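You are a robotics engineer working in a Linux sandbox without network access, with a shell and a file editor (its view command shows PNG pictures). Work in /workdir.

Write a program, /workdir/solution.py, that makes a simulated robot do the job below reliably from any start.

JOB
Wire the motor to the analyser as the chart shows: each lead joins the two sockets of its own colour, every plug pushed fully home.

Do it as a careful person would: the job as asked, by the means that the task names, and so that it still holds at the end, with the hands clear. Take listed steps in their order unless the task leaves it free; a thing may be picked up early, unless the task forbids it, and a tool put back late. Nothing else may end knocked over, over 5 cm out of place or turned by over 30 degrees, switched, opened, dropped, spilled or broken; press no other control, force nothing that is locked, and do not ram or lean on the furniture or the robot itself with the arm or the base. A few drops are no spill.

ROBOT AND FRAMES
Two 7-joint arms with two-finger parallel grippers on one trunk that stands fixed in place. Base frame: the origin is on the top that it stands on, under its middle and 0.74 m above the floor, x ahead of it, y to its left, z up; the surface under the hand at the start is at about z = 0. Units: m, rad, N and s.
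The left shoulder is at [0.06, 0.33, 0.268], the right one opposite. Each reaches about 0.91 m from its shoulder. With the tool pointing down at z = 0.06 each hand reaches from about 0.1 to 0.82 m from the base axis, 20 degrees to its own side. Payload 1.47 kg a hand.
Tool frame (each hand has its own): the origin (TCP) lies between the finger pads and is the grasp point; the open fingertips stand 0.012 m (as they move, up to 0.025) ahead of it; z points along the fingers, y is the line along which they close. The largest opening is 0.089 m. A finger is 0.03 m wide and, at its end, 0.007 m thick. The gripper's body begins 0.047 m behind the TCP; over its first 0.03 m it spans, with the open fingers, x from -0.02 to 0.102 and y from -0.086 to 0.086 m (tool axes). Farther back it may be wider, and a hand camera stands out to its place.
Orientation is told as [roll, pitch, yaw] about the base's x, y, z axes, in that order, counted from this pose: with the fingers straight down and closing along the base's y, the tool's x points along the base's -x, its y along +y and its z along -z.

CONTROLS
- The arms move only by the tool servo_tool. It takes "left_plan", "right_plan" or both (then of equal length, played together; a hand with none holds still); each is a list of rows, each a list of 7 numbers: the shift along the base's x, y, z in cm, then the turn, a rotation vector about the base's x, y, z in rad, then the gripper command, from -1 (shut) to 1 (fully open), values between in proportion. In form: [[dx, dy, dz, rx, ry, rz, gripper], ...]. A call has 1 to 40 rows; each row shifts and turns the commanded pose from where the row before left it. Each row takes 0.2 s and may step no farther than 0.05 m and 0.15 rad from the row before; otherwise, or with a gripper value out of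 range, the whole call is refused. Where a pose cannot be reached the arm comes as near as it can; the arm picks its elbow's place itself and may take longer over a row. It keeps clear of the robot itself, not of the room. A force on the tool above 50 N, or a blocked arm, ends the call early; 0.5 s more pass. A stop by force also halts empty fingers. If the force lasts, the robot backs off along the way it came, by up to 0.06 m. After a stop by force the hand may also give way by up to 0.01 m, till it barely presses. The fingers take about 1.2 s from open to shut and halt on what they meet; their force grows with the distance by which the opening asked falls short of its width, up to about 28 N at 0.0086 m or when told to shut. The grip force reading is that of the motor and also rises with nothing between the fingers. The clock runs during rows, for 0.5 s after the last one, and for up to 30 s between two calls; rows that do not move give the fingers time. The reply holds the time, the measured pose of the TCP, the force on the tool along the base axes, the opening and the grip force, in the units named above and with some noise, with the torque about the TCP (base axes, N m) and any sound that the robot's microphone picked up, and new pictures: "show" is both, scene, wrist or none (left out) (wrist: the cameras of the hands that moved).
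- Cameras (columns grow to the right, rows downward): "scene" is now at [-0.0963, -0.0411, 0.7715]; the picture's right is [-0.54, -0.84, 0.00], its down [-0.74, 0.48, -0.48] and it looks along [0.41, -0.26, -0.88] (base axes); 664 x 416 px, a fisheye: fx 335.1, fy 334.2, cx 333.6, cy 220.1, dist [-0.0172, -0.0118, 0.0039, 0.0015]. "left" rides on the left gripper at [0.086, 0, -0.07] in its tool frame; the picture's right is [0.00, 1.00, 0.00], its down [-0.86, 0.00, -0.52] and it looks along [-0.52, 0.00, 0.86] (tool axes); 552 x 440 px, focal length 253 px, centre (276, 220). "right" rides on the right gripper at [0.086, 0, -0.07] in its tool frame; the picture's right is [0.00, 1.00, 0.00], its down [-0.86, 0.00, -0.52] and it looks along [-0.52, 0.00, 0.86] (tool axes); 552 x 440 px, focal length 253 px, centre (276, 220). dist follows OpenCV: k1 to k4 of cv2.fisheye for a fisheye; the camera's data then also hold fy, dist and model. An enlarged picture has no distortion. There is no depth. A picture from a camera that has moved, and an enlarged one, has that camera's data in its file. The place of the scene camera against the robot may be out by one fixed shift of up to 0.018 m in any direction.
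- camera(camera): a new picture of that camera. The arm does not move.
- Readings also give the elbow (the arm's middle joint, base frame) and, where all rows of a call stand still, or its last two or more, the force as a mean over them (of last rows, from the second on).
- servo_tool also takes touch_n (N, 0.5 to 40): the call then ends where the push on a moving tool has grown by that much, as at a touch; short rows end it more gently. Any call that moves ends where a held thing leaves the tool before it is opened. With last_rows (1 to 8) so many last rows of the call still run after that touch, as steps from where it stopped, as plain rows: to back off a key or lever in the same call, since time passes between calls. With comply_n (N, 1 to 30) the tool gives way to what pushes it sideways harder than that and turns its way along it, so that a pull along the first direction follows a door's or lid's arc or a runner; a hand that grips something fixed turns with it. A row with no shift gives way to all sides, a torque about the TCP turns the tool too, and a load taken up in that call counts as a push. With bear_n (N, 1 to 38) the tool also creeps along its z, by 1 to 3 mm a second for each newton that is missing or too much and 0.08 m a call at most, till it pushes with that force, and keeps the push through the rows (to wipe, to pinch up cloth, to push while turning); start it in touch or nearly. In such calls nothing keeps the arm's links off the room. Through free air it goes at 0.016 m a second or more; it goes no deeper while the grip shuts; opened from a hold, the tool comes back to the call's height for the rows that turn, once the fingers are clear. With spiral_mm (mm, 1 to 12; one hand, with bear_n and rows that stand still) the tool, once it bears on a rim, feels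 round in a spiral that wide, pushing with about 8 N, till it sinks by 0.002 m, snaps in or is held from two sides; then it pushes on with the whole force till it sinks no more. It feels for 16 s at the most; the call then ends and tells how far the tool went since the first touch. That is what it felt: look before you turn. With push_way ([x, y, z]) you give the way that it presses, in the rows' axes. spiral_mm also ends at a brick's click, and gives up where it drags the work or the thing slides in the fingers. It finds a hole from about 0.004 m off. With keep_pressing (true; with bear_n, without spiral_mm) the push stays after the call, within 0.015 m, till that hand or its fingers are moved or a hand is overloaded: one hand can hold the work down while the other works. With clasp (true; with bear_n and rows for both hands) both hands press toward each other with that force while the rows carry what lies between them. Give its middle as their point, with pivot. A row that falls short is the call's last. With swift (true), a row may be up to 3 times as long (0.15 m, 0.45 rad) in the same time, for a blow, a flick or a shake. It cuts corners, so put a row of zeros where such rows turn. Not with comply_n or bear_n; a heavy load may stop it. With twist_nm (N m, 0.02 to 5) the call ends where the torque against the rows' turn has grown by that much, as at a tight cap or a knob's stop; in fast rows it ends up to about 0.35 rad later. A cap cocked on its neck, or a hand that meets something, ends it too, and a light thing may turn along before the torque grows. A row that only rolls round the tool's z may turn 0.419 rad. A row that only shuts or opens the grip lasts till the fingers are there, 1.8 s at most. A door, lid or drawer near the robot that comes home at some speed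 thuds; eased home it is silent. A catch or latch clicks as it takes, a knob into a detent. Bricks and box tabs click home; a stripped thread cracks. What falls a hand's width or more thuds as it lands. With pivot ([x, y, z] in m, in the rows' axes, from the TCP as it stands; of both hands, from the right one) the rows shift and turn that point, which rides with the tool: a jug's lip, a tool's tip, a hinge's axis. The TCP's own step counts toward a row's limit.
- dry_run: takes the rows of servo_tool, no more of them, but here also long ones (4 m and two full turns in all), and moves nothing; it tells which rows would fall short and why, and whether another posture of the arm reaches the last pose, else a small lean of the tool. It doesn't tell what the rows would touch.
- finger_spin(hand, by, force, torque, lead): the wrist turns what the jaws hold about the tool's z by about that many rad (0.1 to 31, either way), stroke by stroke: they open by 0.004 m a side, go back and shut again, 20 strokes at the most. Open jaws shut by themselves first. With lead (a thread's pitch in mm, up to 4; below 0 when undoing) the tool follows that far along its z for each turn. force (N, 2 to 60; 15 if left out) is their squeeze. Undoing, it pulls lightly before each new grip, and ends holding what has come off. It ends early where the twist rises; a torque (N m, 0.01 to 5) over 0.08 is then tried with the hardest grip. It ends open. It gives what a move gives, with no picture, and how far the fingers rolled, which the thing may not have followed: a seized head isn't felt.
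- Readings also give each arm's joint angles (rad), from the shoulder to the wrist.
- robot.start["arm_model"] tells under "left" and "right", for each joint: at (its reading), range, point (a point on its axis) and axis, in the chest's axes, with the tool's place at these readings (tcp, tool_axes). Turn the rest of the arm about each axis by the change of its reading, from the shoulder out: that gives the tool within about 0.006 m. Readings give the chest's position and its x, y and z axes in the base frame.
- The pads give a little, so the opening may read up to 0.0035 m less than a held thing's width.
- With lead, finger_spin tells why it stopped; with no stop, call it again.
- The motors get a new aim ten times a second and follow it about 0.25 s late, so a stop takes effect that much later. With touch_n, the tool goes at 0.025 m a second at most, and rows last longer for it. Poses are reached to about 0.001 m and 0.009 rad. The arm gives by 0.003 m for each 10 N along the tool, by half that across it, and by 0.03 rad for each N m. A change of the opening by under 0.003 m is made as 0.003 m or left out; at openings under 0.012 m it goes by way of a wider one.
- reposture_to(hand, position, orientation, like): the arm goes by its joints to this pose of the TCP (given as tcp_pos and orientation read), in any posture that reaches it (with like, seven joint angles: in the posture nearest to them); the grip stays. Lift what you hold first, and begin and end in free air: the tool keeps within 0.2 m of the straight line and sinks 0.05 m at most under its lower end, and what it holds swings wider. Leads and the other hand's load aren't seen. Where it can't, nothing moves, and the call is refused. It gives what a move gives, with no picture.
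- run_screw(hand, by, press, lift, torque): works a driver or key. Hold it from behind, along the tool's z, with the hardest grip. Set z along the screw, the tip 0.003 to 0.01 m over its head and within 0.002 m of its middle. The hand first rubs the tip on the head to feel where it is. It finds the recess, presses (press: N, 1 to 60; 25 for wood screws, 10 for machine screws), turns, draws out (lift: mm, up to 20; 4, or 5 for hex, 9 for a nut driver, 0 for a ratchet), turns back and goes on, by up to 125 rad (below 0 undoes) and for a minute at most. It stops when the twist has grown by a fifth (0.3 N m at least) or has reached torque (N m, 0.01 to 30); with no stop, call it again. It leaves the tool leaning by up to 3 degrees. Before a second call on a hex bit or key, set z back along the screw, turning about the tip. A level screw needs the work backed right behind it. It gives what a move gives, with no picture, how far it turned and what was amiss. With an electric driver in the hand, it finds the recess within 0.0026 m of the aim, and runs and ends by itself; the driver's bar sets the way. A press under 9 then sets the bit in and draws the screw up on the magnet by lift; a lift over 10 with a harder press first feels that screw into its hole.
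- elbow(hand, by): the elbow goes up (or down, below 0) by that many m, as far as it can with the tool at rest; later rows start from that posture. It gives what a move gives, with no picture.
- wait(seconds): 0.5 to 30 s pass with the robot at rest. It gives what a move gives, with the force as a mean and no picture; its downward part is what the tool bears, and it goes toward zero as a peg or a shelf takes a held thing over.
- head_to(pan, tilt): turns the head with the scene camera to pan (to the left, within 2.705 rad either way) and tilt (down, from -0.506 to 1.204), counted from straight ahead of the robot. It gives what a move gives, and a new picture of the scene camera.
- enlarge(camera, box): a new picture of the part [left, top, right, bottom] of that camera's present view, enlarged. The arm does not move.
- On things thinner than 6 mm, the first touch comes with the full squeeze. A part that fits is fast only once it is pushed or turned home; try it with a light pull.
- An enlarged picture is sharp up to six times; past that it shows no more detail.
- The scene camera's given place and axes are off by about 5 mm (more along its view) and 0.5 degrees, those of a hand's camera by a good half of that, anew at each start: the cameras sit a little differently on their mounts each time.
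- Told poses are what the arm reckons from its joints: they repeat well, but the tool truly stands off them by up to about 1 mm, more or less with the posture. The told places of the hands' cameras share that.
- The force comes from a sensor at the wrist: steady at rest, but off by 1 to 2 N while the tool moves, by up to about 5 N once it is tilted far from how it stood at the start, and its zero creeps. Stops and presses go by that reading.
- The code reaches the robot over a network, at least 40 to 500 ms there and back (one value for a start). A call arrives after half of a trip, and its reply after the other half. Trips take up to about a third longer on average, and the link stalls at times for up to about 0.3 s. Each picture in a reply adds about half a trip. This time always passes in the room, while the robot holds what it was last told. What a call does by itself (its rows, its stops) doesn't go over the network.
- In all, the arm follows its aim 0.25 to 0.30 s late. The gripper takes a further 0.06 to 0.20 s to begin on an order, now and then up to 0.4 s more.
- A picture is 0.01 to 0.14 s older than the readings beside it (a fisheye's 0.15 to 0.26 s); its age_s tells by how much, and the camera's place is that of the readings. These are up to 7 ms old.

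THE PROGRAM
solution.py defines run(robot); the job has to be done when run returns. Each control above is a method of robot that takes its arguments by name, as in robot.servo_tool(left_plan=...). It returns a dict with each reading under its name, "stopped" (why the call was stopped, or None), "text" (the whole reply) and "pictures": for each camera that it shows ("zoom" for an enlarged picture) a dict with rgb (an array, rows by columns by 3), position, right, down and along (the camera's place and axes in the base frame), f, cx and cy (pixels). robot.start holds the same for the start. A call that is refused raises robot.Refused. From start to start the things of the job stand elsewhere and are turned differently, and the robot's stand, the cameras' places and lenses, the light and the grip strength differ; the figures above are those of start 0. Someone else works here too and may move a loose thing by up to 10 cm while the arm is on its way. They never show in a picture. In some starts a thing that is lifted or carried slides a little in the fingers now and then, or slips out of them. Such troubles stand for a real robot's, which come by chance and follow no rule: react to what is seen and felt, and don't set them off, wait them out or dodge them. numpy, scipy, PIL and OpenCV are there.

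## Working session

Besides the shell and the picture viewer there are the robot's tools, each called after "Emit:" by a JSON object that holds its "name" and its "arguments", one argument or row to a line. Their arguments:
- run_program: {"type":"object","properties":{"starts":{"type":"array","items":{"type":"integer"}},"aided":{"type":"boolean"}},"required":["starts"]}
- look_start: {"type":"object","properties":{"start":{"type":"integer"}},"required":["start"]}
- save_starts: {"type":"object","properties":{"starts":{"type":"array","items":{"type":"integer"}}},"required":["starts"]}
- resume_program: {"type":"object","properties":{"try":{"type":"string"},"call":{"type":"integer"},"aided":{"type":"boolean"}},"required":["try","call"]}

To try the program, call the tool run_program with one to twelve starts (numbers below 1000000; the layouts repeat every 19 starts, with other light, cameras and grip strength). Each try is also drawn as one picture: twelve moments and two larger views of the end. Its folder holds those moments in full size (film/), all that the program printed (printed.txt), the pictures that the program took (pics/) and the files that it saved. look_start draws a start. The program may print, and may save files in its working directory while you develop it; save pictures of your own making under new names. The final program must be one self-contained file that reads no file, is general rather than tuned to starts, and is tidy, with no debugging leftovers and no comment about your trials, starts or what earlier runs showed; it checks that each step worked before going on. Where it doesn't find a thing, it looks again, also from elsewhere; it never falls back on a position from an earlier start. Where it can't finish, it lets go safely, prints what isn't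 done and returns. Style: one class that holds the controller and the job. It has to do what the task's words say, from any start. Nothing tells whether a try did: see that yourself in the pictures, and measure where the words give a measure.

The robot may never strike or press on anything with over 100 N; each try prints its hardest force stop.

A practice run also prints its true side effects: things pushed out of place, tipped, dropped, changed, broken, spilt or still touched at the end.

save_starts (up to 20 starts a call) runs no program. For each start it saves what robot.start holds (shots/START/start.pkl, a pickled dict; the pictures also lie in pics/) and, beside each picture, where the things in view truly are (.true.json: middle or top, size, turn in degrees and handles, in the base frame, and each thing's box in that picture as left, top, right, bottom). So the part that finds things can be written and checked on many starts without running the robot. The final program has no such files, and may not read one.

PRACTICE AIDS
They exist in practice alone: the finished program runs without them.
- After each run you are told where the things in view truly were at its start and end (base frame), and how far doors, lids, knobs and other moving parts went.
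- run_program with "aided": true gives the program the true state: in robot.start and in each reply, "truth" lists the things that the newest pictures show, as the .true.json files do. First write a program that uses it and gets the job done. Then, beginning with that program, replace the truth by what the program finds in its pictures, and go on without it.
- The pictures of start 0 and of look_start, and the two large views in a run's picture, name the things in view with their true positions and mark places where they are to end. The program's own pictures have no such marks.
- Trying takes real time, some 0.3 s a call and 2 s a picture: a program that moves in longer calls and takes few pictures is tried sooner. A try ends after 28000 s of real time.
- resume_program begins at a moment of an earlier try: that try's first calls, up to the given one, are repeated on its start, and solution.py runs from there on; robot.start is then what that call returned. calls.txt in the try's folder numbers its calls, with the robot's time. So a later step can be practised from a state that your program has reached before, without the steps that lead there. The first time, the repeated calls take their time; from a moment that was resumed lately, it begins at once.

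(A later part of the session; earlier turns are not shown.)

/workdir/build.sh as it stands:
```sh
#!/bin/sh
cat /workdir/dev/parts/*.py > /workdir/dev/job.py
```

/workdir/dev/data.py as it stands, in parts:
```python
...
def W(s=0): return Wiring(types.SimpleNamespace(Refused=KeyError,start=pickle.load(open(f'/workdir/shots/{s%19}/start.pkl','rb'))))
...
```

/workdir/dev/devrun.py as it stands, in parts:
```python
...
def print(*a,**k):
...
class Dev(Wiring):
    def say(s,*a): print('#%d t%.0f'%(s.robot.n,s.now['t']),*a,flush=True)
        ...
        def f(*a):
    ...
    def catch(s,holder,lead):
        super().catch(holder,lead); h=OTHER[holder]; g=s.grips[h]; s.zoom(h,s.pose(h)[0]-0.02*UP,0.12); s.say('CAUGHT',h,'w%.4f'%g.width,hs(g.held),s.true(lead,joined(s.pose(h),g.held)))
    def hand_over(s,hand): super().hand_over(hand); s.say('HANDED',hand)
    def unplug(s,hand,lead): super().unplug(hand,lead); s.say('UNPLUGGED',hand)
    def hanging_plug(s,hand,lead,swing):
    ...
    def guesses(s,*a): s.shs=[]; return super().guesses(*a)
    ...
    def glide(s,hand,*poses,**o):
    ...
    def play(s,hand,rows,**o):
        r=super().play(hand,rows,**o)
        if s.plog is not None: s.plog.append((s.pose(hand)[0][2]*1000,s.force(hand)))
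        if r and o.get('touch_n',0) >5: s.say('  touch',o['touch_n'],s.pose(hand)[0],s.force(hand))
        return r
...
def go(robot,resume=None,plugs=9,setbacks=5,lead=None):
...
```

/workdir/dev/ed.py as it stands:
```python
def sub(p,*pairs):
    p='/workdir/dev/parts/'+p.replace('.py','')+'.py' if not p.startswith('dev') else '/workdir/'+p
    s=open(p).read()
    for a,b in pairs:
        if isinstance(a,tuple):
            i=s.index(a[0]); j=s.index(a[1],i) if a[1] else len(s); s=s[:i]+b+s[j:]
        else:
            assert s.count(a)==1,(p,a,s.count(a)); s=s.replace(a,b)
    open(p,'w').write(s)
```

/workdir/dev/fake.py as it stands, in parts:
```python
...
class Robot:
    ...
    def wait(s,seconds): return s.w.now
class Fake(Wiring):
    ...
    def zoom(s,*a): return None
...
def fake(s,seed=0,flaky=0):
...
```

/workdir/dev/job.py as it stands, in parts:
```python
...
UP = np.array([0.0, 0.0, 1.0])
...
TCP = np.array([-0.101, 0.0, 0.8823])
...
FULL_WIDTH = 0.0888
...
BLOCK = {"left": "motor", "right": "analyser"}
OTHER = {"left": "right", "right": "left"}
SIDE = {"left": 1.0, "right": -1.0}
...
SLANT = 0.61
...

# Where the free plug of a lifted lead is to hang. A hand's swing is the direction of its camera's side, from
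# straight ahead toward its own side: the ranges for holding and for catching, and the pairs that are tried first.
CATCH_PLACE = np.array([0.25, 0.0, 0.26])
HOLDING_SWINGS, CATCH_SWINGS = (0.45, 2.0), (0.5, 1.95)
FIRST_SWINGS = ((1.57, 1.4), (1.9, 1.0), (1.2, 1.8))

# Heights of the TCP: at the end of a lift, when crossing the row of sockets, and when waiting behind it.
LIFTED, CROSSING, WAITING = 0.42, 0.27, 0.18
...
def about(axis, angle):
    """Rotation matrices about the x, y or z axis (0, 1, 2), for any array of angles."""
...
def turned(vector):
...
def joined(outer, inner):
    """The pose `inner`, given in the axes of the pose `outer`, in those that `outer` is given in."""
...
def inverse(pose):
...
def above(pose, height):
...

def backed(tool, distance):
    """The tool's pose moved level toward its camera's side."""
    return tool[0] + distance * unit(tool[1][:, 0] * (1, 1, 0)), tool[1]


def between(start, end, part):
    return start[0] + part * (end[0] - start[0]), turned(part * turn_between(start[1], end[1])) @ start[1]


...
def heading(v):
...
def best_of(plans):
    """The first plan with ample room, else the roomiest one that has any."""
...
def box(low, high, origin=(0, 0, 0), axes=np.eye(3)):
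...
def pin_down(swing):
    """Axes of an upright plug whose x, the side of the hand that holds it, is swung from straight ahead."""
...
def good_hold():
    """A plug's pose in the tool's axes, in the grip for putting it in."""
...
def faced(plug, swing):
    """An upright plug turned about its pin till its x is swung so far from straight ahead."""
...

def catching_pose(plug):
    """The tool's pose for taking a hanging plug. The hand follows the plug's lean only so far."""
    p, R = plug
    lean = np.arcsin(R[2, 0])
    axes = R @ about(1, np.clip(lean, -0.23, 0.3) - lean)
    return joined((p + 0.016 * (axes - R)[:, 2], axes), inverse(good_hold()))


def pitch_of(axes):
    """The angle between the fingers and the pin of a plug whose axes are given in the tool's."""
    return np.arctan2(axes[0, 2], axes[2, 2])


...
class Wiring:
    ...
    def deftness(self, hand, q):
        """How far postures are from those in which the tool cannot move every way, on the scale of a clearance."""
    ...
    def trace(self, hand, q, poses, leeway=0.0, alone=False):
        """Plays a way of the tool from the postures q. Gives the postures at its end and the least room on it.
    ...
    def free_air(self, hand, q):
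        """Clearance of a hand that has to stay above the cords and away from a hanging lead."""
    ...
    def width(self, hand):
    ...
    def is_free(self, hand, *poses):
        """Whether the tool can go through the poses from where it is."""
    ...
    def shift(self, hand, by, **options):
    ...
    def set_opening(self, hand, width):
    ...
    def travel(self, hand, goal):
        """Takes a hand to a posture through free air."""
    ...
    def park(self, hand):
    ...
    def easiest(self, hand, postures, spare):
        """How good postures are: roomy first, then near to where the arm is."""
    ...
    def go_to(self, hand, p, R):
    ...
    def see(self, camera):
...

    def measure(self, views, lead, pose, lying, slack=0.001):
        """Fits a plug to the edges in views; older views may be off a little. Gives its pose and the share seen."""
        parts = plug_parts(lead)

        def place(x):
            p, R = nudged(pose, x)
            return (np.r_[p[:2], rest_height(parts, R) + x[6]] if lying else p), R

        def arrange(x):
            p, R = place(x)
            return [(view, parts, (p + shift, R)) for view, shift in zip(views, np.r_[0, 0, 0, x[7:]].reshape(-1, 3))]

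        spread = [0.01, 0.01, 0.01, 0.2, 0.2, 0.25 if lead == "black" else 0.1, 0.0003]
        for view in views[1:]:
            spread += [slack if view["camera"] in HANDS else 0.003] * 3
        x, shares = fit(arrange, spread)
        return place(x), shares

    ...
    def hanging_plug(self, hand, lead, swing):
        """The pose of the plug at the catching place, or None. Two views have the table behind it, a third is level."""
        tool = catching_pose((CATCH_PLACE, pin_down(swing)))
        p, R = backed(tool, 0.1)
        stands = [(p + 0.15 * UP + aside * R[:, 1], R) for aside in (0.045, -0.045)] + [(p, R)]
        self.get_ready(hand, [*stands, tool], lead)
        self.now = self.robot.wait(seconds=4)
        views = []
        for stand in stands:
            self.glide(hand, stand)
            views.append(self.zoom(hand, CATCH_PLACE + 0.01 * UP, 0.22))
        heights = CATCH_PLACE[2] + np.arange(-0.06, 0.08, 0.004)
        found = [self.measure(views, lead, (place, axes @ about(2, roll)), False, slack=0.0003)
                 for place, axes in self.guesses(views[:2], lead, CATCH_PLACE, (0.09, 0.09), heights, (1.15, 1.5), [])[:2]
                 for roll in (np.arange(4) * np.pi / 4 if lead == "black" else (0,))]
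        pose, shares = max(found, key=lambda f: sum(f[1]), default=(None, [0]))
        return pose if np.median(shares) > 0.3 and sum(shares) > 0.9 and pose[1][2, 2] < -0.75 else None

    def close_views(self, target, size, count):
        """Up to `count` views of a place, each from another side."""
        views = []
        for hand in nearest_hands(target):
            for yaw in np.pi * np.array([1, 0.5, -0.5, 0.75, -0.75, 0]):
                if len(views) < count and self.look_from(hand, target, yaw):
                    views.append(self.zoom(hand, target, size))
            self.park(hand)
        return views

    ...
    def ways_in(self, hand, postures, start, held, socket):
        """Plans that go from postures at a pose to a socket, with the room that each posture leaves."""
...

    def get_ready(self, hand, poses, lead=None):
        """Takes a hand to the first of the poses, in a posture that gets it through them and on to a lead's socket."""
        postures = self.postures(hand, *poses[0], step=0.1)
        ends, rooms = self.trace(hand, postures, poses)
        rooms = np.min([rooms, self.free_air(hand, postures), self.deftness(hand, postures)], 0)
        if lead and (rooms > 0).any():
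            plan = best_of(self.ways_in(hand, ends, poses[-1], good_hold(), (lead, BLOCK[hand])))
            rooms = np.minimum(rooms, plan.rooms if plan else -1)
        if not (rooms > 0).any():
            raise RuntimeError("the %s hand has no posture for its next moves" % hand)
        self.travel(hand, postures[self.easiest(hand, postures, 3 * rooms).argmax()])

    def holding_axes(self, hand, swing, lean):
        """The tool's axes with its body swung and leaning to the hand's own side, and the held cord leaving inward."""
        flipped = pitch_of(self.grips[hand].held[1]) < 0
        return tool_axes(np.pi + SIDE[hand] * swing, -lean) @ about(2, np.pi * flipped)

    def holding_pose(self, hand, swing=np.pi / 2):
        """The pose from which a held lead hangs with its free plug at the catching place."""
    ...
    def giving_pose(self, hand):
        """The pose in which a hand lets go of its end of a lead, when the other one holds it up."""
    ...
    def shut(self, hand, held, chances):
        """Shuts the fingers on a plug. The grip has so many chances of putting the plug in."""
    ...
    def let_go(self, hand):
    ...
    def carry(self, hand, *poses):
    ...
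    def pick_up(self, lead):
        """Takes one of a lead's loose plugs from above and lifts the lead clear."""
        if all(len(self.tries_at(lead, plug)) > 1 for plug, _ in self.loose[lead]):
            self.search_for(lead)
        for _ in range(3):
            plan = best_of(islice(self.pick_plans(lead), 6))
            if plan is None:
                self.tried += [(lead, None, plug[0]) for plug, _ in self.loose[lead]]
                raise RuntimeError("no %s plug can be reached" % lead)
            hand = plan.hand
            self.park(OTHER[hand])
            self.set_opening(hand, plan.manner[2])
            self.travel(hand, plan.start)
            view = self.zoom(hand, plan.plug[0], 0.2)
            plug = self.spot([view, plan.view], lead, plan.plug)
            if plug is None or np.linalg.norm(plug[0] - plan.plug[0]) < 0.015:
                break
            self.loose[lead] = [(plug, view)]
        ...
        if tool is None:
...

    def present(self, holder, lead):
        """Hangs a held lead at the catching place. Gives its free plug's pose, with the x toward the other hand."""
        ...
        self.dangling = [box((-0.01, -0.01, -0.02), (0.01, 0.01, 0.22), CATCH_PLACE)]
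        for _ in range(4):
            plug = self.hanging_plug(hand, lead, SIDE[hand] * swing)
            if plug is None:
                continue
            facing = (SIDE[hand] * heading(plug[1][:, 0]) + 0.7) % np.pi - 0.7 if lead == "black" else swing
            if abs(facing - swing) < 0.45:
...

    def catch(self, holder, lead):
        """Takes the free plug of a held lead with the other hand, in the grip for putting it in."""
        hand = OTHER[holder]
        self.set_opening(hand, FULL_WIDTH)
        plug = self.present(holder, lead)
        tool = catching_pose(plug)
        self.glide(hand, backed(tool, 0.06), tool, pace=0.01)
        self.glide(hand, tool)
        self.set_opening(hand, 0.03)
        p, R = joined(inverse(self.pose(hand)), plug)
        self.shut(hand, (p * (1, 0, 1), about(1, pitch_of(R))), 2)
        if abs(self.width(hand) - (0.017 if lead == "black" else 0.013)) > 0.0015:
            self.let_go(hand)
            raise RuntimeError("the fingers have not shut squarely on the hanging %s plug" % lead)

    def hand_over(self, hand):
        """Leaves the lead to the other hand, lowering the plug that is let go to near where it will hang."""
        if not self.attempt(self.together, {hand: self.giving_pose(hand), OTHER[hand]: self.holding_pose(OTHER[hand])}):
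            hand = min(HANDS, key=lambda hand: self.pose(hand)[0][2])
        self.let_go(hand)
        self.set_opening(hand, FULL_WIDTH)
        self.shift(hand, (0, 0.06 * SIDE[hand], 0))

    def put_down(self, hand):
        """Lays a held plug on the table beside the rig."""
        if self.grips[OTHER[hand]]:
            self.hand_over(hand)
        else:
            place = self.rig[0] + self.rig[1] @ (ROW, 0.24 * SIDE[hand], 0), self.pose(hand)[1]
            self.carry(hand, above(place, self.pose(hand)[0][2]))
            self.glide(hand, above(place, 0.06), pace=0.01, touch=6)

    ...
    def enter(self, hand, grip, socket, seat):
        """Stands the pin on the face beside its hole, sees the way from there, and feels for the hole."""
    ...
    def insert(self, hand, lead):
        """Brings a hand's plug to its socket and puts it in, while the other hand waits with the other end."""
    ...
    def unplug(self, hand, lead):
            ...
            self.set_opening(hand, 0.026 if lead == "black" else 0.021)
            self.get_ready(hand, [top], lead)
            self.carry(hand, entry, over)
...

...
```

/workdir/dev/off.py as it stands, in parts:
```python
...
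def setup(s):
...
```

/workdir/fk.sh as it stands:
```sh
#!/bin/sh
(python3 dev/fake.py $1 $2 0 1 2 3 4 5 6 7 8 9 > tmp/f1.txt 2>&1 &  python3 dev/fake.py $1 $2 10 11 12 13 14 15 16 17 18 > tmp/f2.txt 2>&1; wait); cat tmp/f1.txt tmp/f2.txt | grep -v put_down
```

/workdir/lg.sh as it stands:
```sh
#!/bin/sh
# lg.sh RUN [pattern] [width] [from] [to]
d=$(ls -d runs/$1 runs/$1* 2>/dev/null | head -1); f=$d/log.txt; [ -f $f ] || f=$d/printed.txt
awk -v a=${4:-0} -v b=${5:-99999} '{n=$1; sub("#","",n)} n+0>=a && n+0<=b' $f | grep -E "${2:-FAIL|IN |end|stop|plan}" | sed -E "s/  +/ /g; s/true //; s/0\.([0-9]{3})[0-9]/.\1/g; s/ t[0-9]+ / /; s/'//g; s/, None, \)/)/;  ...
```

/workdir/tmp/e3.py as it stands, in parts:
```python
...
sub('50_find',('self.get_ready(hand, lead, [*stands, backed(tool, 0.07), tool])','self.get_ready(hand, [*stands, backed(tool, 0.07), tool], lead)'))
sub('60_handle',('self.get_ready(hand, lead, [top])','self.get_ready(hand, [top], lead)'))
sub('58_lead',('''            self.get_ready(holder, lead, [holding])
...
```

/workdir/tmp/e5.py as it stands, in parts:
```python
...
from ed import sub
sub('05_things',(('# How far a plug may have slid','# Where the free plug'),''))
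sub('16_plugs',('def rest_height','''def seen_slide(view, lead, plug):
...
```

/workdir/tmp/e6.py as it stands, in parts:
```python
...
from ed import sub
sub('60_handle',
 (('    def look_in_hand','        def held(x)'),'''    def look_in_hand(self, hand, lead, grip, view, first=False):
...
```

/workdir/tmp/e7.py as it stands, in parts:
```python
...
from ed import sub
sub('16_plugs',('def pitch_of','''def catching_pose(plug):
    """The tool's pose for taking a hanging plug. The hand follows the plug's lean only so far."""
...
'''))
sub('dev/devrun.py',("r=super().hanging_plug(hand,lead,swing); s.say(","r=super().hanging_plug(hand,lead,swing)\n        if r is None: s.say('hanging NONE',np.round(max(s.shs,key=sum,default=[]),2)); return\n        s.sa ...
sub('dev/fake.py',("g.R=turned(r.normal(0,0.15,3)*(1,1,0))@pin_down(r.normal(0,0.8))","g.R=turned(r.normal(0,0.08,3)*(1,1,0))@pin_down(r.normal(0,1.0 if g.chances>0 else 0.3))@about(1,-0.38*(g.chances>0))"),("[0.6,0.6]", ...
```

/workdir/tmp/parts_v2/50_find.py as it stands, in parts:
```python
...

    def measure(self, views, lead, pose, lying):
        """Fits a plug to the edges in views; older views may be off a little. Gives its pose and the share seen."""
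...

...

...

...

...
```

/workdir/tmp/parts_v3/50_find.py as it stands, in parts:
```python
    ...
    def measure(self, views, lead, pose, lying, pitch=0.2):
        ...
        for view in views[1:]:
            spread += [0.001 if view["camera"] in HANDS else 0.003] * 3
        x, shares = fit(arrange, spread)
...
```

```bash
cd /workdir; cat dev/fake.py; python3 - <<'EOF'
import sys; sys.path.insert(0,'dev')
from ed import sub
sub('50_find',
("def measure(self, views, lead, pose, lying, slack=0.001):","def measure(self, views, lead, pose, lying):"),
("[slack if view","[0.001 if view"),
(("        self.now = self.robot.wait(seconds=4)","    def close_views"),'''        self.now = self.robot.wait(seconds=9)
        views = []
        for stand in stands:
            self.glide(hand, stand)
            views.append(self.zoom(hand, CATCH_PLACE, 0.25))
        heights = CATCH_PLACE[2] + np.arange(-0.08, 0.08, 0.004)
        found = [self.measure(views, lead, (place, axes @ about(2, roll)), False)
                 for place, axes in self.guesses(views[:2], lead, CATCH_PLACE, (0.09, 0.09), heights, (0.7, 1.1, 1.5), [])[:2]
                 for roll in (np.arange(4) * np.pi / 4 if lead == "black" else (0,))]
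        if not found:
            return None
        pose, shares = self.measure(views, lead, max(found, key=lambda f: sum(f[1]))[0], False)
        return pose if np.median(shares) > 0.3 and sum(shares) > 0.9 and pose[1][2, 2] < -0.35 else None

'''))
sub('16_plugs',
("np.clip(lean, -0.23, 0.3)","np.clip(lean, -0.35, 0.1)"),
("def pitch_of(axes):",'''def is_kinked(plug):
    """Whether a hanging plug leans too far to be caught well: its cord would touch the hand."""
    return plug[1][2, 0] > 0.17 or plug[1][2, 2] > -0.89


def pitch_of(axes):'''))
sub('58_lead',
(("    def catch(self, holder, lead):","    def hand_over("),'''    def catch(self, holder, lead):
        """Takes the free plug of a held lead with the other hand, in the grip for putting it in."""
        hand = OTHER[holder]
        for last in (False, False, True):
            self.set_opening(hand, FULL_WIDTH)
            plug = self.present(holder, lead)
            tool = catching_pose(plug)
            self.glide(hand, backed(tool, 0.06), tool, pace=0.01)
            self.glide(hand, tool)
            self.set_opening(hand, 0.03)
            p, R = joined(inverse(self.pose(hand)), plug)
            self.shut(hand, (p * (1, 0, 1), about(1, pitch_of(R))), 2)
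            if last or not is_kinked(plug):
                break
            self.straighten(hand, heading(plug[1][:, 0]))
        if abs(self.width(hand) - (0.017 if lead == "black" else 0.013)) > 0.0015:
            self.let_go(hand)
            raise RuntimeError("the fingers have not shut squarely on the hanging %s plug" % lead)

    def straighten(self, hand, swing):
        """Draws a caught plug down till its cord is just taut, which takes a bend out, and lets it hang again."""
        p, R = joined(self.pose(OTHER[hand]), self.grips[OTHER[hand]].held)
        plug = above((p - 0.04 * R[:, 2], pin_down(swing)), CATCH_PLACE[2] + 0.02)
        self.carry(hand, joined(plug, inverse(self.grips[hand].held)))
        self.shift(hand, -0.11 * UP, pace=0.002, touch=3)
        self.shift(hand, 0.005 * UP)
        self.let_go(hand)
        self.set_opening(hand, FULL_WIDTH)
        self.glide(hand, backed(self.pose(hand), 0.08))

'''),
('''        for _ in range(4):
            plug = self.hanging_plug(hand, lead, SIDE[hand] * swing)
            if plug is None:
                continue
''','''        for _ in range(3):
            plug = self.hanging_plug(hand, lead, SIDE[hand] * swing) or self.hanging_plug(hand, lead, SIDE[hand] * swing)
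            if plug is None:
                self.park(hand)
                self.tip_out(holder)
                break
'''),
("    def present(self, holder, lead):",'''    def tip_out(self, hand):
        """Turns the held plug's cord end downward, so that a loop that is hooked over it slides off."""
        for swing in (-1.57, -1.2, -1.9, 0.5, 2.6):
            if self.go_to(hand, np.array([0.3, 0.08 * SIDE[hand], 0.62]), self.holding_axes(hand, swing, -1.3)):
                self.now = self.robot.wait(seconds=2)
                return

    def present(self, holder, lead):'''))
sub('dev/devrun.py',("    def hand_over(s,hand)","    def straighten(s,hand,swing): super().straighten(hand,swing); s.say('STRAIGHTENED',hand,s.pose(hand)[0]); s.see('scene')\n    def tip_out(s,hand): super().tip_out(hand); s.say('TIPPED',hand,s.pose(hand)[1][:,2]); s.see('scene')\n    def hand_over(s,hand)"),
("o.get('touch_n',0) >5","o.get('touch_n',0) not in (0,5)"))
EOF
./build.sh; cat > solution.py <<'EOF'
import sys; sys.path.insert(0,'/workdir/dev'); import devrun
def run(robot): devrun.go(robot,resume=('037_start38',196),lead='blue',plugs=4,setbacks=3)
EOF
grep "==" runs/037_start38/log.txt | head -12 | tr '\n' ' '
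```

```text
"Kinematic stand-in for the robot, to test the planning offline."
import sys,traceback; sys.path.insert(0,'/workdir/dev')
from off import *
class Robot:
    Refused=KeyError
    def __init__(s,w): s.w=w; s.n=0; s.far=0; s.big=0
    def note(s):
        w=s.w
        if all(w.grips.values()):
            a,b=(joined(w.pose(h),w.grips[h].held) for h in HANDS); s.far=max(s.far,np.linalg.norm(a[0]-0.034*a[1][:,2]-b[0]+0.034*b[1][:,2]))
        for h,g in w.grips.items():
            if g and w.lead and (w.lead,BLOCK[OTHER[h]]) in w.plugged:
                a=joined(w.pose(h),g.held); s.far=max(s.far,np.linalg.norm(a[0]-0.034*a[1][:,2]-w.socket_pose((w.lead,BLOCK[OTHER[h]]))[0]-0.034*UP))
    def servo_tool(s,left_plan=None,right_plan=None,**o):
        w=s.w; s.n+=1
        for h,rows in zip(HANDS,(left_plan,right_plan)):
            for r in rows or []:
                p,R=w.pose(h); q=w.follow(h,w.joints(h),p+np.array(r[:3])/100,turned(r[3:6])@R); put(w,h,np.clip(q,*w.limits[h].T)); s.note()
                w.now[h+'_width']=max((r[6]+1)/2*FULL_WIDTH,0.017 if w.lead=='black' else 0.013)
        w.now['stopped']=None; w.now['text']=''; return w.now
    def reposture_to(s,hand,position,orientation,like):
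        s.big=max(s.big,np.abs(np.array(like)-s.w.joints(hand))[:6].max()); put(s.w,hand,like); s.n+=1; s.note(); s.w.now['stopped']=None; return s.w.now
    def wait(s,seconds): return s.w.now
class Fake(Wiring):
    lead=None
    def zoom(s,*a): return None
    def spot(s,views,lead,guess): return guess
    def search_for(s,lead): pass
    def guesses(s,*a): return [(CATCH_PLACE,np.eye(3))]
    def measure(s,*a,**k):
        h=[h for h in HANDS if s.grips[h]][0]; tool=s.pose(h); g=s.grips[h]
        if not hasattr(g,'off'):
            r=s.rnd; g.off=r.normal(0,0.015,3)*(1,1,0.3); g.R=turned(r.normal(0,0.08,3)*(1,1,0))@pin_down(r.normal(0,1.0 if g.chances>0 else 0.3))@about(1,-0.38*(g.chances>0))
        Z=about(2,heading(tool[1][:,0]))
        return (free_end(tool,g.held)+Z@g.off,Z@g.R),[0.6,0.6,0.6]
    def enter(s,hand,grip,socket,seat): s.glide(hand,joined(seat,inverse(grip.held)))
    def push_home(s,hand,grip,*a):
        if s.rnd.random()<s.flaky: grip.chances=0; raise RuntimeError('FLAKE')
    def advance(s,lead): s.lead=lead; super().advance(lead)
    def attempt(s,step,*a):
        try: step(*a); return True
        except RuntimeError as e:
            s.fails.append('%s:%s[%s]%s'%(s.lead[:3],str(e)[:28],' '.join(f.name for f in traceback.extract_tb(e.__traceback__) if 'job.py' in f.filename and f.name not in('advance','glide','carry')),s.__dict__.pop('why',''))); return False
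    def glide(s,hand,*poses,**o):
        try: return super().glide(hand,*poses,**o)
        except RuntimeError as e: s.why=' '+hand[0]+' '+whyway(s,hand,s.joints(hand),[s.pose(hand),*poses]); raise
def fake(s,seed=0,flaky=0):
    w=setup(s); del w.travel; w.__class__=Fake; w.robot=Robot(w); w.rnd=np.random.default_rng(seed*100+s); w.fails=[]; w.flaky=flaky; w.now['stopped']=None
    return w
if __name__=='__main__':
    seed=int(sys.argv[1]); flaky=float(sys.argv[2])
    for s in map(int,sys.argv[3:]):
        w=fake(s,seed,flaky); t=time.time()
        for lead in (LEADS[::-1] if seed%2 else LEADS):
            for k in range(3):
                if w.open_sockets(lead) and w.setbacks[lead]<6:
                    for h in HANDS: w.attempt(w.park,h)
                    job.MOST_SETBACKS=6; w.wire(lead)
            w.loose[lead]=[]
        print(s,'in',len(w.plugged),'calls',w.robot.n,'far %.3f big %.1f'%(w.robot.far,w.robot.big),'%.0fs'%(time.time()-t))
        for f in dict.fromkeys(w.fails):
            if 'FLAKE' not in f: print('    ',w.fails.count(f),f,flush=True)
#18 t34 ==  #21 t37 == yellow #30 t74 == yellow #47 t102 == yellow #62 t136 == yellow #78 t163 == yellow #134 t280 == yellow #182 t364 ==  #187 t368 == blue #196 t402 == blue #213 t435 == blue #228 t469 == blue 
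```

Emit:
{"name": "resume_program", "arguments": {
  "try": "037_start38",
  "call": 196,
  "aided": true
}}

```text
start 38: the program ran to its end; ended at 826 s after 225 calls; force stops 0; side effects: none; picture: runs/039_start38/film.png
truly, at the start (base frame, m): blue phase lead middle [0.315, -0.232, 0.004]; blue phase plug middle [0.255, -0.146, 0.006], turned 81.0 degrees; blue phase plug middle [0.248, -0.187, 0.006], turned 81.0 degrees; yellow phase lead middle [0.308, 0.246, 0.003]; yellow phase plug middle [0.211, 0.294, 0.006], turned 75.0 degrees; yellow phase plug middle [0.2, 0.253, 0.006], turned 75.0 degrees; orange phase lead middle [0.301, 0.138, 0.003]; orange phase plug middle [0.194, 0.155, 0.006], turned 92.0 degrees; orange phase plug middle [0.196, 0.113, 0.006], turned 92.0 degrees; sensor lead middle [0.254, -0.234, 0.003]; sensor plug middle [0.153, -0.196, 0.006], turned 102.0 degrees; sensor plug middle [0.161, -0.237, 0.006], turned 102.0 degrees; motor test rig middle [0.375, -0.053, 0.027], turned -91.0 degrees; wiring chart middle [0.613, -0.073, 0.133], turned -101.0 degrees
truly, at the end (base frame, m): blue phase lead middle [0.312, -0.016, 0.077]; blue phase plug middle [0.342, 0.072, 0.055], turned -106.0 degrees; blue phase plug middle [0.338, -0.116, 0.054], turned -34.0 degrees; yellow phase lead middle [0.287, -0.041, 0.09]; yellow phase plug middle [0.337, -0.146, 0.054], turned -141.0 degrees; yellow phase plug middle [0.341, 0.042, 0.054], turned -88.0 degrees; orange phase lead middle [0.301, 0.138, 0.003]; orange phase plug middle [0.194, 0.155, 0.006], turned 92.0 degrees; orange phase plug middle [0.196, 0.113, 0.006], turned 92.0 degrees; sensor lead middle [0.255, -0.232, 0.003]; sensor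 plug middle [0.154, -0.195, 0.006], turned 106.0 degrees; sensor plug middle [0.161, -0.237, 0.006], turned 102.0 degrees; wiring chart middle [0.613, -0.073, 0.133], turned -101.0 degrees
```

```bash
cd /workdir; ./lg.sh 039 'FAIL|IN |end|stop|blocked|CAUGHT|UNPL|hanging|refus|pop|PICK|HANDED|STRAI|touch|TIPP' 190
```

```text
#208 hanging [16. 24. 20.] tilt38 to158 x153 [0.69 0.75 0.5 ] | err [1. 0.9 0.5] yaw63 tilt53
#214 touch 3 [ 0.254 -.009 0.254 ] [-0.5 -0.1 2.5]
#218 STRAIGHTENED left [.273 .067 .259]
#228 hanging [ 9. -3. -10.] tilt19 to157 x150 [0.73 0.77 0.62] | err [0.6 0.3 0.3] yaw61 tilt71
#233 CAUGHT left w.013 [-11.3 0.0 31.1] b35.3 | err [ 0.3 0.1 -0. ] yaw61 tilt71
#248 HANDED right
#259 hanging [ 1. 10. 32.] tilt50 to94 x79 [0.65 0.64 0.57] | err [-0.9 -0.2 0.3] yaw-63 tilt41
#263 blocked arm:-44@1.0 [ 1.28 -0.95 -0.5 2.82 0.54 0.55 1.78]
#263 FAIL the arms way is not free [advance, catch, straighten, carry, glide]
#319 FAIL the blue socket of the analyser is not seen [advance, insert, enter, look_at_socket]
#366 IN (blue, motor) | err [-0.9 0.7 -1. ] yaw-16 tilt89
#413 IN (blue, analyser) | err [-1.4 -0.3 0. ] yaw56 tilt90
#421 end 4 {yellow: 0, black: 0, blue: 2, orange: 0}
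```

```bash
cd /workdir; python3 - <<'EOF'
import sys; sys.path.insert(0,'dev')
from ed import sub
sub('10_geometry',(("def backed(","def between("),""))
sub('16_plugs',
(("def catching_pose(","def pitch_of("),'''def catching_way(plug):
    """The tool's poses before and at a hanging plug. The hand follows the plug's lean only so far."""
    p, R = plug
    lean = np.arcsin(R[2, 0])
    axes = R @ about(1, np.clip(lean, -0.5, 0.1) - lean)
    place, tool = joined((p + 0.016 * (axes - R)[:, 2], axes), inverse(good_hold()))
    return [(place + 0.1 * axes[:, 0], tool), (place, tool)]


def best_swing(hand, lead, plug, usual):
    """From where a hand had best take a hanging plug: square to a flat one, and so that the cord keeps off the hand."""
    if lead == "black":
        return (SIDE[hand] * heading(plug[1][:, 0]) + 0.35) % np.pi - 0.35
    swings = np.arange(-0.35, 2.8, 0.05)
    leans = np.array([faced(plug, SIDE[hand] * swing)[1][2, 0] for swing in swings])
    beyond = np.abs(swings - np.clip(swings, *CATCH_SWINGS))
    return swings[(np.abs(swings - usual) + 3 * beyond + 20 * np.abs(leans - np.clip(leans, -0.38, 0.07))).argmin()]


'''))
sub('50_find',
(("        tool = catching_pose((CATCH","        self.now = self.robot.wait(seconds=9)"),'''        (p, R), tool = catching_way((CATCH_PLACE, pin_down(swing)))
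        stands = [(p + 0.15 * UP + aside * R[:, 1], R) for aside in (0.045, -0.045)] + [(p, R)]
        self.get_ready(hand, [*stands, tool], lead)
'''))
sub('58_lead',
(("    def present(self, holder, lead):","    def hand_over("),'''    def present(self, holder, lead):
        """Hangs a held lead at the catching place. Gives its free plug's pose, with the x toward the other hand."""
        hand = OTHER[holder]
        turn, usual = FIRST_SWINGS[self.setbacks[lead] % len(FIRST_SWINGS)]
        holding = self.holding_pose(holder, turn)
        if np.linalg.norm(self.pose(holder)[0] - holding[0]) > 0.01:
            self.park(hand)
            self.get_ready(holder, [holding, self.giving_pose(holder)], lead if self.grips[holder].chances > 0 else None)
        for _ in range(3):
            self.dangling = [box(*HANGING_BOX, CATCH_PLACE)]
            plug = self.hanging_plug(hand, lead, SIDE[hand] * usual) or self.hanging_plug(hand, lead, SIDE[hand] * usual)
            if plug is None:
                self.park(hand)
                self.tip_out(holder)
                raise RuntimeError("the %s plug is not seen hanging at the catching place" % lead)
            swing = best_swing(hand, lead, plug, usual)
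            if CATCH_SWINGS[0] - 0.06 < swing < CATCH_SWINGS[1] + 0.06:
                self.dangling = [box(*HANGING_BOX, plug[0])]
                return faced(plug, SIDE[hand] * swing)
            excess = swing - np.clip(swing, CATCH_SWINGS[0] + 0.25, CATCH_SWINGS[1] - 0.25)
            turns = np.linspace(turn, np.clip(turn + excess, *HOLDING_SWINGS), 4)
            self.park(hand)
            self.carry(holder, *(self.holding_pose(holder, turn) for turn in turns))
            turn = turns[-1]
        raise RuntimeError("the hanging %s plug does not face the %s hand" % (lead, hand))

    def catch(self, holder, lead):
        """Takes the free plug of a held lead with the other hand, in the grip for putting it in."""
        hand = OTHER[holder]
        for last in (False, False, True):
            self.set_opening(hand, FULL_WIDTH)
            plug = self.present(holder, lead)
            before, tool = catching_way(plug)
            self.get_ready(hand, [before, tool], lead)
            self.glide(hand, before, tool, pace=0.01)
            self.glide(hand, tool)
            self.set_opening(hand, 0.03)
            p, R = joined(inverse(self.pose(hand)), plug)
            self.shut(hand, (p * (1, 0, 1), about(1, pitch_of(R))), 2)
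            if last or pitch_of(R) < SLANT + 0.1:
                break
            self.straighten(hand, heading(plug[1][:, 0]))
        if abs(self.width(hand) - (0.017 if lead == "black" else 0.013)) > 0.0015:
            self.let_go(hand)
            raise RuntimeError("the fingers have not shut squarely on the hanging %s plug" % lead)

    def straighten(self, hand, swing):
        """Draws a caught plug down till its cord is just taut, which takes a bend out, and lets it hang again."""
        p, R = joined(self.pose(OTHER[hand]), self.grips[OTHER[hand]].held)
        plug = above((p - 0.04 * R[:, 2], pin_down(swing) @ about(1, -0.2)), CATCH_PLACE[2] + 0.02)
        self.carry(hand, joined(plug, inverse(self.grips[hand].held)))
        self.shift(hand, -0.11 * UP, pace=0.002, touch=3)
        self.shift(hand, 0.005 * UP)
        self.let_go(hand)
        self.set_opening(hand, FULL_WIDTH)
        self.shift(hand, 0.08 * pin_down(swing)[:, 0])

'''))
sub('05_things',("HOLDING_SWINGS, CATCH","HANGING_BOX = (-0.01, -0.01, -0.02), (0.01, 0.01, 0.22)\nHOLDING_SWINGS, CATCH"))
sub('dev/fake.py',("g.R=turned(r.normal(0,0.08,3)*(1,1,0))@","g.R=turned(r.normal(0,0.08 if r.random()<0.7 else 0.3,3)*(1,1,0))@"),
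("    def enter(s","    def straighten(s,hand,swing):\n        s.fails.append('straighten '+s.lead); super().straighten(hand,swing); g=s.grips[OTHER[hand]]; g.R=between((0,g.R),(0,pin_down(heading(g.R[:,0]))),0.5)[1]\n    def enter(s"))
EOF
./build.sh; python3 - <<'EOF'
import sys; sys.path.insert(0,'/workdir/dev')
from job import *
R=pin_down(1.4)@about(1,-0.2); print(R[2,0],R[:,2])
for lean in (-0.6,0.4):
    P=(CATCH_PLACE,pin_down(1.4)@about(1,lean)); b,t=catching_way(P); print(P[1][2,0],pitch_of(joined(inverse(t),P)[1]))
EOF
./fk.sh 0 0
```

```text
-0.19866933079506122 [-0.03376726 -0.19577864 -0.98006658]
-0.5646424733950354 0.5100000000000001
0.3894183423086505 0.91
0 in 8 calls 286 far 0.367 big 1.9 6s
     2 straighten black
1 in 6 calls 296 far 0.283 big 1.5 7s
     6 bla:the right hand has no postur[catch get_ready]
2 in 8 calls 279 far 0.367 big 1.5 6s
     1 straighten black
3 in 6 calls 432 far 0.367 big 1.8 10s
     2 yel:the hanging yellow plug does[catch present]
     2 straighten black
     3 ora:the hanging orange plug does[catch present]
     3 ora:the arm's way is not free[insert together] l arm:-28@1.0
4 in 8 calls 350 far 0.286 big 1.8 8s
     2 bla:the hanging black plug does [catch present]
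     2 blu:the hanging blue plug does n[catch present]
5 in 8 calls 316 far 0.367 big 1.5 7s
     1 straighten black
     2 ora:the hanging orange plug does[catch present]
6 in 6 calls 328 far 0.367 big 1.5 9s
     1 straighten black
     3 ora:the right hand has no postur[catch get_ready]
     3 ora:the arm's way is not free[insert together] l arm:-31@1.0
7 in 8 calls 262 far 0.367 big 2.0 6s
     1 straighten black
8 in 8 calls 304 far 0.367 big 1.8 7s
     1 yel:the arm fell short[together] r q5:-42@1.0
     3 straighten black
     2 bla:the arm's way is not free[catch straighten shift] r chart6:-24@1.0
     1 bla:the arm's way is not free[catch straighten shift] r chart6:-19@1.0
9 in 6 calls 459 far 0.377 big 1.5 10s
     7 straighten black
     1 bla:the arm's way is not free[catch straighten shift] r self:-43@1.0
     2 bla:the arm's way is not free[catch straighten shift] r self:-36@1.0
     1 bla:the arm's way is not free[catch straighten shift] r self:-35@1.0
     1 bla:the arm's way is not free[catch straighten shift] r self:-20@1.0
     1 bla:the arm's way is not free[insert] r chart6:-8@1.0
     2 ora:the hanging orange plug does[catch present]
10 in 8 calls 281 far 0.367 big 1.3 6s
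     1 straighten black
11 in 8 calls 309 far 0.367 big 1.6 7s
     2 yel:the hanging yellow plug does[catch present]
     1 straighten black
12 in 6 calls 347 far 0.280 big 1.5 8s
     2 blu:the hanging blue plug does n[catch present]
     4 ora:the hanging orange plug does[catch present]
     2 ora:the arm's way is not free[catch present] r jump:-161@1.0
13 in 8 calls 305 far 0.367 big 2.0 7s
     2 straighten black
14 in 8 calls 283 far 0.368 big 1.5 7s
     1 straighten black
15 in 8 calls 290 far 0.377 big 1.7 7s
     3 straighten black
     1 bla:the arm's way is not free[catch straighten shift] r self:-29@1.0
     1 bla:the arm's way is not free[catch straighten shift] l self:-21@1.0
16 in 8 calls 254 far 0.291 big 1.4 6s
17 in 8 calls 323 far 0.368 big 1.5 8s
     4 straighten black
     1 bla:the arm's way is not free[catch straighten shift] r q4:-41@1.0
     1 bla:the arm's way is not free[catch straighten shift] r self:-13@1.0
     1 bla:the arm's way is not free[catch straighten shift] r self:-29@1.0
     1 bla:the arm's way is not free[catch straighten shift] r self:-40@0.8
18 in 6 calls 370 far 0.367 big 1.7 10s
     1 straighten black
     2 ora:the arm's way is not free[insert together] r arm:-26@1.0
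     3 ora:the arm's way is not free[insert together] r arm:-25@1.0
     1 ora:the hanging orange plug does[catch present]
```

```bash
cd /workdir; cat > tmp/t30.py <<'EOF'
import sys; sys.path.insert(0,'/workdir/dev')
from off import *
print(W(0).limits['left'].T)
for s in (1,8):
  w=setup(s); hand='right'; holder='left'
  w.grips[holder]=SimpleNamespace(held=good_hold(),chances=2); w.get_ready(holder,[w.holding_pose(holder),w.giving_pose(holder)],'black')
  print('layout',s,w.rig[0],w.room[-1][0])
  for swing in (0.5,0.8,1.1,1.4,1.7,1.95):
    row=[]
    for lean in (-0.5,-0.3,0):
        c=''
        for roll in (-0.7,-0.35,0,0.35,0.7):
            P=(CATCH_PLACE,pin_down(-swing)@about(0,roll)@about(1,lean)); poses=catching_way(P); w.dangling=[box(*HANGING_BOX,P[0])]
            postures = w.postures(hand, *poses[0], step=0.1)
            ends, rooms = w.trace(hand, postures, poses)
            r1=np.minimum(rooms,w.deftness(hand, postures))
            rooms = np.minimum(r1, w.free_air(hand, postures))
            if not (r1>0).any(): c+='#'; continue
            if not (rooms>0).any(): c+='f'; continue
            plan = best_of(w.ways_in(hand, ends, poses[-1], good_hold(), ('black', BLOCK[hand])))
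            c+='.' if plan and (np.minimum(rooms,plan.rooms)>0).any() else 'l'
        row.append(c)
    print('  ',swing,*row)
EOF
python3 tmp/t30.py
```

```text
[[-3.0543 -2.0246 -3.0543 -0.0524 -3.0543 -1.6581 -3.0543]
 [ 3.0543  2.0595  3.0543  3.1591  3.0543  3.1067  3.0543]]
layout 1 [ 0.341 -0.043  0.   ] [ 0.5601 -0.043   0.1148]
   0.5 #.... ..... .....
   0.8 ..... ..... .....
   1.1 ..... ..... .....
   1.4 ..... ..... ....l
   1.7 .lll# ...ll ....l
   1.95 ll### .llll ....#
layout 8 [ 0.201 -0.036  0.   ] [ 0.4791 -0.104   0.1148]
   0.5 ##### ##### .....
   0.8 ##..# ..... .....
   1.1 ..... ..... .....
   1.4 ..... ..... .....
   1.7 .l..# ..... ....l
   1.95 ll### ..... ....#
```

```bash
cd /workdir; cat > tmp/t31.py <<'EOF'
import sys; sys.path.insert(0,'/workdir/dev')
from off import *
def test(s,hand,C):
    holder=OTHER[hand]; job.CATCH_PLACE[:]=C[0],C[1]*SIDE[holder],C[2]
    w=setup(s); w.grips[holder]=SimpleNamespace(held=good_hold(),chances=2)
    try: w.get_ready(holder,[w.holding_pose(holder),w.giving_pose(holder)],'black')
    except RuntimeError: return 'noholder'
    out=''
    for t in np.arange(0,3.01,0.25):
        out+='.' if w.is_free(holder,*[w.holding_pose(holder,x) for x in np.linspace(1.57,t,5)]) else '#'
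    out+=' '
    for lean in (-0.3,0):
      for swing in np.arange(0.25,2.76,0.25):
        P=(job.CATCH_PLACE,pin_down(SIDE[hand]*swing)@about(1,lean)); poses=catching_way(P); w.dangling=[box(*HANGING_BOX,P[0])]
        postures = w.postures(hand, *poses[0], step=0.1)
        ends, rooms = w.trace(hand, postures, poses)
        rooms = np.min([rooms,w.deftness(hand, postures), w.free_air(hand, postures)],0)
        if not (rooms>0).any(): out+='#'; continue
        plan = best_of(w.ways_in(hand, ends, poses[-1], good_hold(), ('black', BLOCK[hand])))
        out+='.' if plan and (np.minimum(rooms,plan.rooms)>0).any() else 'l'
      out+=' '
    return out
for C in ((0.25,0,0.26),(0.25,0.06,0.26),(0.25,0.11,0.26),(0.29,0.06,0.27),(0.29,0.1,0.29)):
    print(C)
    for s in (1,8,3,7,11): print('  ',s,test(s,'right',C),'|',test(s,'left',C))
EOF
python3 tmp/t31.py
```

```text
(0.25, 0, 0.26)
   1 #...........# .......lll# ..........#  | ##.........## ......llll# ..........# 
   8 #...........# ##........# ..........#  | ##.........## ##....l.l.# ..........# 
   3 #...........# ..........# ..........#  | ##.........## .......ll.# ..........# 
   7 #...........# #.........# ..........#  | ##.........## ##....l.l.# ..........# 
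   11 #...........# ##.......l# ..........#  | ##.........## #.....lll.# ..........# 
(0.25, 0.06, 0.26)
   1 ............. .......ll## .........##  | ...........## ......lll## .........## 
   8 ............. ##.......## .........##  | ...........## ##....lll## .........## 
   3 ............. .........## .........##  | ...........## ......lll## .........## 
   7 ............. #........## .........##  | ...........## ##....lll## .........## 
   11 ............. #........## .........##  | ...........## #.....lll## .........## 
(0.25, 0.11, 0.26)
   1 ............. ........l## .........##  | ............# ......lll## .........## 
   8 ............. ##......l## .........##  | ............# ##....lll## .........## 
   3 ............. ........l## .........##  | ............# ......lll## .........## 
   7 ............. #.......l## .........##  | ............# #.....lll## .........## 
   11 ............. #.......l## .........##  | ............# #.....lll## .........## 
(0.29, 0.06, 0.27)
   1 ............# ........ll# .........l#  | #..........## .......lll# .........l# 
   8 ............. ###......l# .........l#  | #..........## ###....ll.# .........l# 
   3 ............. #........l# .........l#  | #..........## #......lll# .........l# 
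   7 ............. ##.......l# .........l#  | #..........## ###....lll# .........l# 
   11 #............ ###......l# .........l#  | ...........## ##.....lll# .........l# 
(0.29, 0.1, 0.29)
   1 ............. .........## .........##  | .#..........# .......l.## .........## 
   8 ............. ###......## .........##  | .#..........# ###....l.## .........## 
   3 ............. #........## .........##  | .#..........# #......l.## .........## 
   7 ............. ##.......## .........##  | .#..........# ##.....l.## .........## 
   11 ............. ##.......## .........##  | .#..........# ##.....l.## .........## 
```

```bash
cd /workdir; cat > tmp/t32.py <<'EOF'
import sys; sys.path.insert(0,'/workdir/dev')
from off import *
def test(s,hand,via):
    holder=OTHER[hand]
    w=setup(s); w.grips[holder]=SimpleNamespace(held=good_hold(),chances=2)
    w.get_ready(holder,[w.holding_pose(holder),w.giving_pose(holder)],'black')
    out=''
    for lean,roll in ((-0.5,0),(-0.3,-0.35),(-0.3,0),(-0.3,0.35),(0,0.6),(0,-0.6)):
      for swing in np.arange(0.5,2.51,0.25):
        P=(job.CATCH_PLACE,pin_down(SIDE[hand]*swing)@about(0,roll*SIDE[hand])@about(1,lean)); poses=catching_way(P); w.dangling=[box(*HANGING_BOX,P[0])]
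        if via: poses.append(catching_way((CATCH_PLACE,pin_down(SIDE[hand]*via)))[1])
        postures = w.postures(hand, *poses[0], step=0.1)
        ends, rooms = w.trace(hand, postures, poses)
        rooms = np.min([rooms,w.deftness(hand, postures), w.free_air(hand, postures)],0)
        if not (rooms>0).any(): out+='#'; continue
        plan = best_of(w.ways_in(hand, ends, poses[-1], good_hold(), ('black', BLOCK[hand])))
        out+='.' if plan and (np.minimum(rooms,plan.rooms)>0).any() else 'l'
      out+=' '
    return out
for via in (0,1.3):
    print(via)
    for s in (1,8,11): print('  ',s,test(s,'right',via),'|',test(s,'left',via))
EOF
python3 tmp/t32.py
```

```text
0
   1 .....l##l .....lll# ......lll ......lll ......... ......###  | .....l##l .....lll# .....llll ......lll ......... ....ll### 
   8 ##....##l #......l# #........ #.......l ......... ......###  | #....l##l #.....ll# #....l.l. #.....lll ......... ......### 
   11 ##....##l #......l# #.......l #........ ......... ......###  | .....l##l .....lll# .....lll. ......lll ......... ......### 
1.3
   1 .....l##l .....lll# ......lll ......lll ......... ......###  | .....l### l....lll# .l....lll ..l...lll ......... ......### 
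   8 ##....##l #......l# #.......l #........ ......... ......###  | #....l### #....ll.# #....l.l. #......ll ......... ......### 
   11 ##....##l #......l# #.......l #........ ......... ......###  | .....l### .....lll# .l...lll. ......lll ......... ......### 
```

```bash
cd /workdir; python3 - <<'EOF'
import sys; sys.path.insert(0,'dev')
from ed import sub
sub('05_things',
(("# Where the free plug of a lifted","# Heights of the TCP"),'''# Where the free plug of a lifted lead is to hang, and the room that it and its cord take.
CATCH_PLACE = np.array([0.25, 0.0, 0.26])
HANGING_BOX = (-0.01, -0.01, -0.02), (0.01, 0.01, 0.22)

# A hand's swing is the direction of its camera's side, from straight ahead toward its own side. These are the ranges
# for holding a lead and for catching with ease, and the swings for holding and looking that are tried in turn.
HOLDING_SWINGS, CATCH_SWINGS = (0.35, 2.45), (0.9, 1.5)
FIRST_SWINGS = ((1.57, 1.4), (1.8, 1.0), (1.35, 1.7))

'''))
sub('16_plugs',
(("def catching_way(","def pitch_of("),'''def catching_way(plug, most=0.5):
    """The tool's poses before and at a hanging plug. The hand follows the plug's lean only so far."""
    p, R = plug
    lean = np.arcsin(R[2, 0])
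    axes = R @ about(1, np.clip(lean, -most, 0.1) - lean)
    place, tool = joined((p + 0.016 * (axes - R)[:, 2], axes), inverse(good_hold()))
    return [(place + 0.1 * axes[:, 0], tool), (place, tool)]


def facings(hand, lead, plug):
    """The swings from which a hanging plug can be gripped, and what its lean counts against each.

    A pin that leans toward the hand counts most, because its cord then bends into the hand's way.
    """
    swings = np.arange(-0.5, 3.5, 0.15)
    if lead == "black":
        swings = SIDE[hand] * heading(plug[1][:, 0]) % np.pi + np.pi * np.arange(-1, 2)
    leans = np.array([faced(plug, SIDE[hand] * swing)[1][2, 0] for swing in swings])
    return swings, 7 * np.maximum(leans - 0.07, 0) + 3 * np.maximum(-0.38 - leans, 0)


def beyond(values, limits):
    return values - np.clip(values, *limits)


'''))
sub('50_find',("self.get_ready(hand, [*stands, tool], lead)","self.get_ready(hand, lead, [*stands, tool])"))
sub('60_handle',("self.get_ready(hand, [top], lead)","self.get_ready(hand, lead, [top])"))
sub('55_plan',
(("    def get_ready(","    def holding_axes"),'''    def get_ready(self, hand, lead, *ways):
        """Takes a hand to the start of the first way that it can go, and on to a lead's socket. Gives that way."""
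        for way in ways:
            postures = self.postures(hand, *way[0], step=0.1)
            ends, rooms = self.trace(hand, postures, way)
            rooms = np.min([rooms, self.free_air(hand, postures), self.deftness(hand, postures)], 0)
            if lead and (rooms > 0).any():
                plan = best_of(self.ways_in(hand, ends, way[-1], good_hold(), (lead, BLOCK[hand])))
                rooms = np.minimum(rooms, plan.rooms if plan else -1)
            if (rooms > 0).any():
                self.travel(hand, postures[self.easiest(hand, postures, 3 * rooms).argmax()])
                return way
        raise RuntimeError("the %s hand has no posture for its next moves" % hand)

'''))
sub('58_lead',
(("    def present(self, holder, lead):","    def hand_over("),'''    def turn_lead(self, holder, start, end):
        """Changes the swing of the hand that holds a lead, round the place of the lower plug."""
        if abs(end - start) > 0.01:
            self.carry(holder, *(self.holding_pose(holder, swing) for swing in np.linspace(start, end, 6)))

    def present(self, holder, lead):
        """Hangs a held lead so that the other hand can take its free plug. Gives that plug and the holder's swing."""
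        hand = OTHER[holder]
        turn, side = FIRST_SWINGS[self.setbacks[lead] % len(FIRST_SWINGS)]
        holding = self.holding_pose(holder, turn)
        if np.linalg.norm(self.pose(holder)[0] - holding[0]) > 0.01:
            self.park(hand)
            self.get_ready(holder, lead if self.grips[holder].chances > 0 else None, [holding, self.giving_pose(holder)])
        self.dangling = [box(*HANGING_BOX, CATCH_PLACE)]
        for last in (False, False, True):
            plug = self.hanging_plug(hand, lead, SIDE[hand] * side) or self.hanging_plug(hand, lead, SIDE[hand] * side)
            if plug is None:
                self.park(hand)
                self.tip_out(holder)
                raise RuntimeError("the %s plug is not seen hanging at the catching place" % lead)
            swings, costs = facings(hand, lead, plug)
            turns = np.clip(turn + beyond(swings, CATCH_SWINGS), *HOLDING_SWINGS)
            goal = turns[(costs + np.abs(beyond(swings + turn - turns, CATCH_SWINGS)) + 0.2 * np.abs(turns - turn)).argmin()]
            if last or abs(goal - turn) < 0.2:
                return plug, turn
            self.park(hand)
            self.turn_lead(holder, turn, goal)
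            turn = goal

    def catch(self, holder, lead):
        """Takes the free plug of a held lead with the other hand, in the grip for putting it in."""
        hand = OTHER[holder]
        self.set_opening(hand, FULL_WIDTH)
        plug, turn = self.present(holder, lead)
        self.dangling = [box(*HANGING_BOX, plug[0])]
        swings, costs = facings(hand, lead, plug)
        swings = swings[np.argsort(costs + np.abs(swings - np.mean(CATCH_SWINGS)))[:5]]
        way = self.get_ready(hand, lead, *(catching_way(faced(plug, SIDE[hand] * swing), most)
                                           for swing in swings for most in (0.5, 0.25, 0.1)))
        self.glide(hand, *way, pace=0.01)
        self.glide(hand, way[-1])
        self.set_opening(hand, 0.03)
        p, R = joined(inverse(self.pose(hand)), plug)
        self.shut(hand, (p * (1, 0, 1), about(1, pitch_of(R))), 2 * (abs(pitch_of(R) - SLANT) < 0.3))
        if abs(self.width(hand) - (0.017 if lead == "black" else 0.013)) > 0.0015:
            self.let_go(hand)
            raise RuntimeError("the fingers have not shut squarely on the hanging %s plug" % lead)
        self.turn_lead(holder, turn, FIRST_SWINGS[0][0])

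'''))
sub('dev/fake.py',(("    def straighten(s","    def enter(s"),""))
sub('dev/devrun.py',(("    def straighten(s","    def tip_out(s"),""))
EOF
./build.sh; ./fk.sh 0 0
```

```text
Still running in the background as job /tmp/bash_jobs.1000/680016bd88b6 (pid 8141).
```

```bash
cd /workdir; cat tmp/f1.txt tmp/f2.txt; kill -- -$(cat /tmp/bash_jobs.1000/680016bd88b6/pid); sleep 1; ps aux | grep fake | head
```

```text
10 in 8 calls 272 far 0.302 big 1.3 6s
11 in 8 calls 258 far 0.291 big 1.6 6s
12 in 6 calls 276 far 0.286 big 1.5 6s
     2 ora:the arm fell short[catch present turn_lead] r q4:63@1.0
     2 ora:the left hand has no posture[catch get_ready]
     2 ora:the arm fell short[catch present turn_lead] r jump:-8@1.0
13 in 6 calls 356 far 0.299 big 1.7 8s
     6 bla:the right hand has no postur[catch get_ready]
     1 blu:no free way for the arm[catch get_ready travel]
     1 ora:the arm's way is not free[catch present turn_lead] r q7:-44@0.8
14 in 8 calls 284 far 0.296 big 1.7 7s
15 in 8 calls 270 far 0.294 big 1.7 7s
16 in 8 calls 262 far 0.291 big 1.4 6s
17 in 8 calls 274 far 0.299 big 2.0 6s
18 in 6 calls 278 far 0.309 big 1.5 6s
     1 ora:the arm's way is not free[catch present turn_lead] r q4:-106@1.0
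     1 ora:the arm fell short[catch present turn_lead] r jump:16@0.9
     1 ora:the arm fell short[catch present turn_lead] r jump:44@0.1
     1 ora:the arm fell short[catch present turn_lead] r q4:-41@0.2
     1 ora:the arm fell short[catch present turn_lead] r q4:-31@0.1
     1 ora:the arm fell short[catch turn_lead] r arm:-41@0.0
     1 ora:the arm fell short[together] r q4:-26@1.0
     1 ora:the arm's way is not free[put_down] r q4:-36@0.2
agent     8277  0.0  0.0   4320  2644 ?        S    05:50   0:00 grep fake
```

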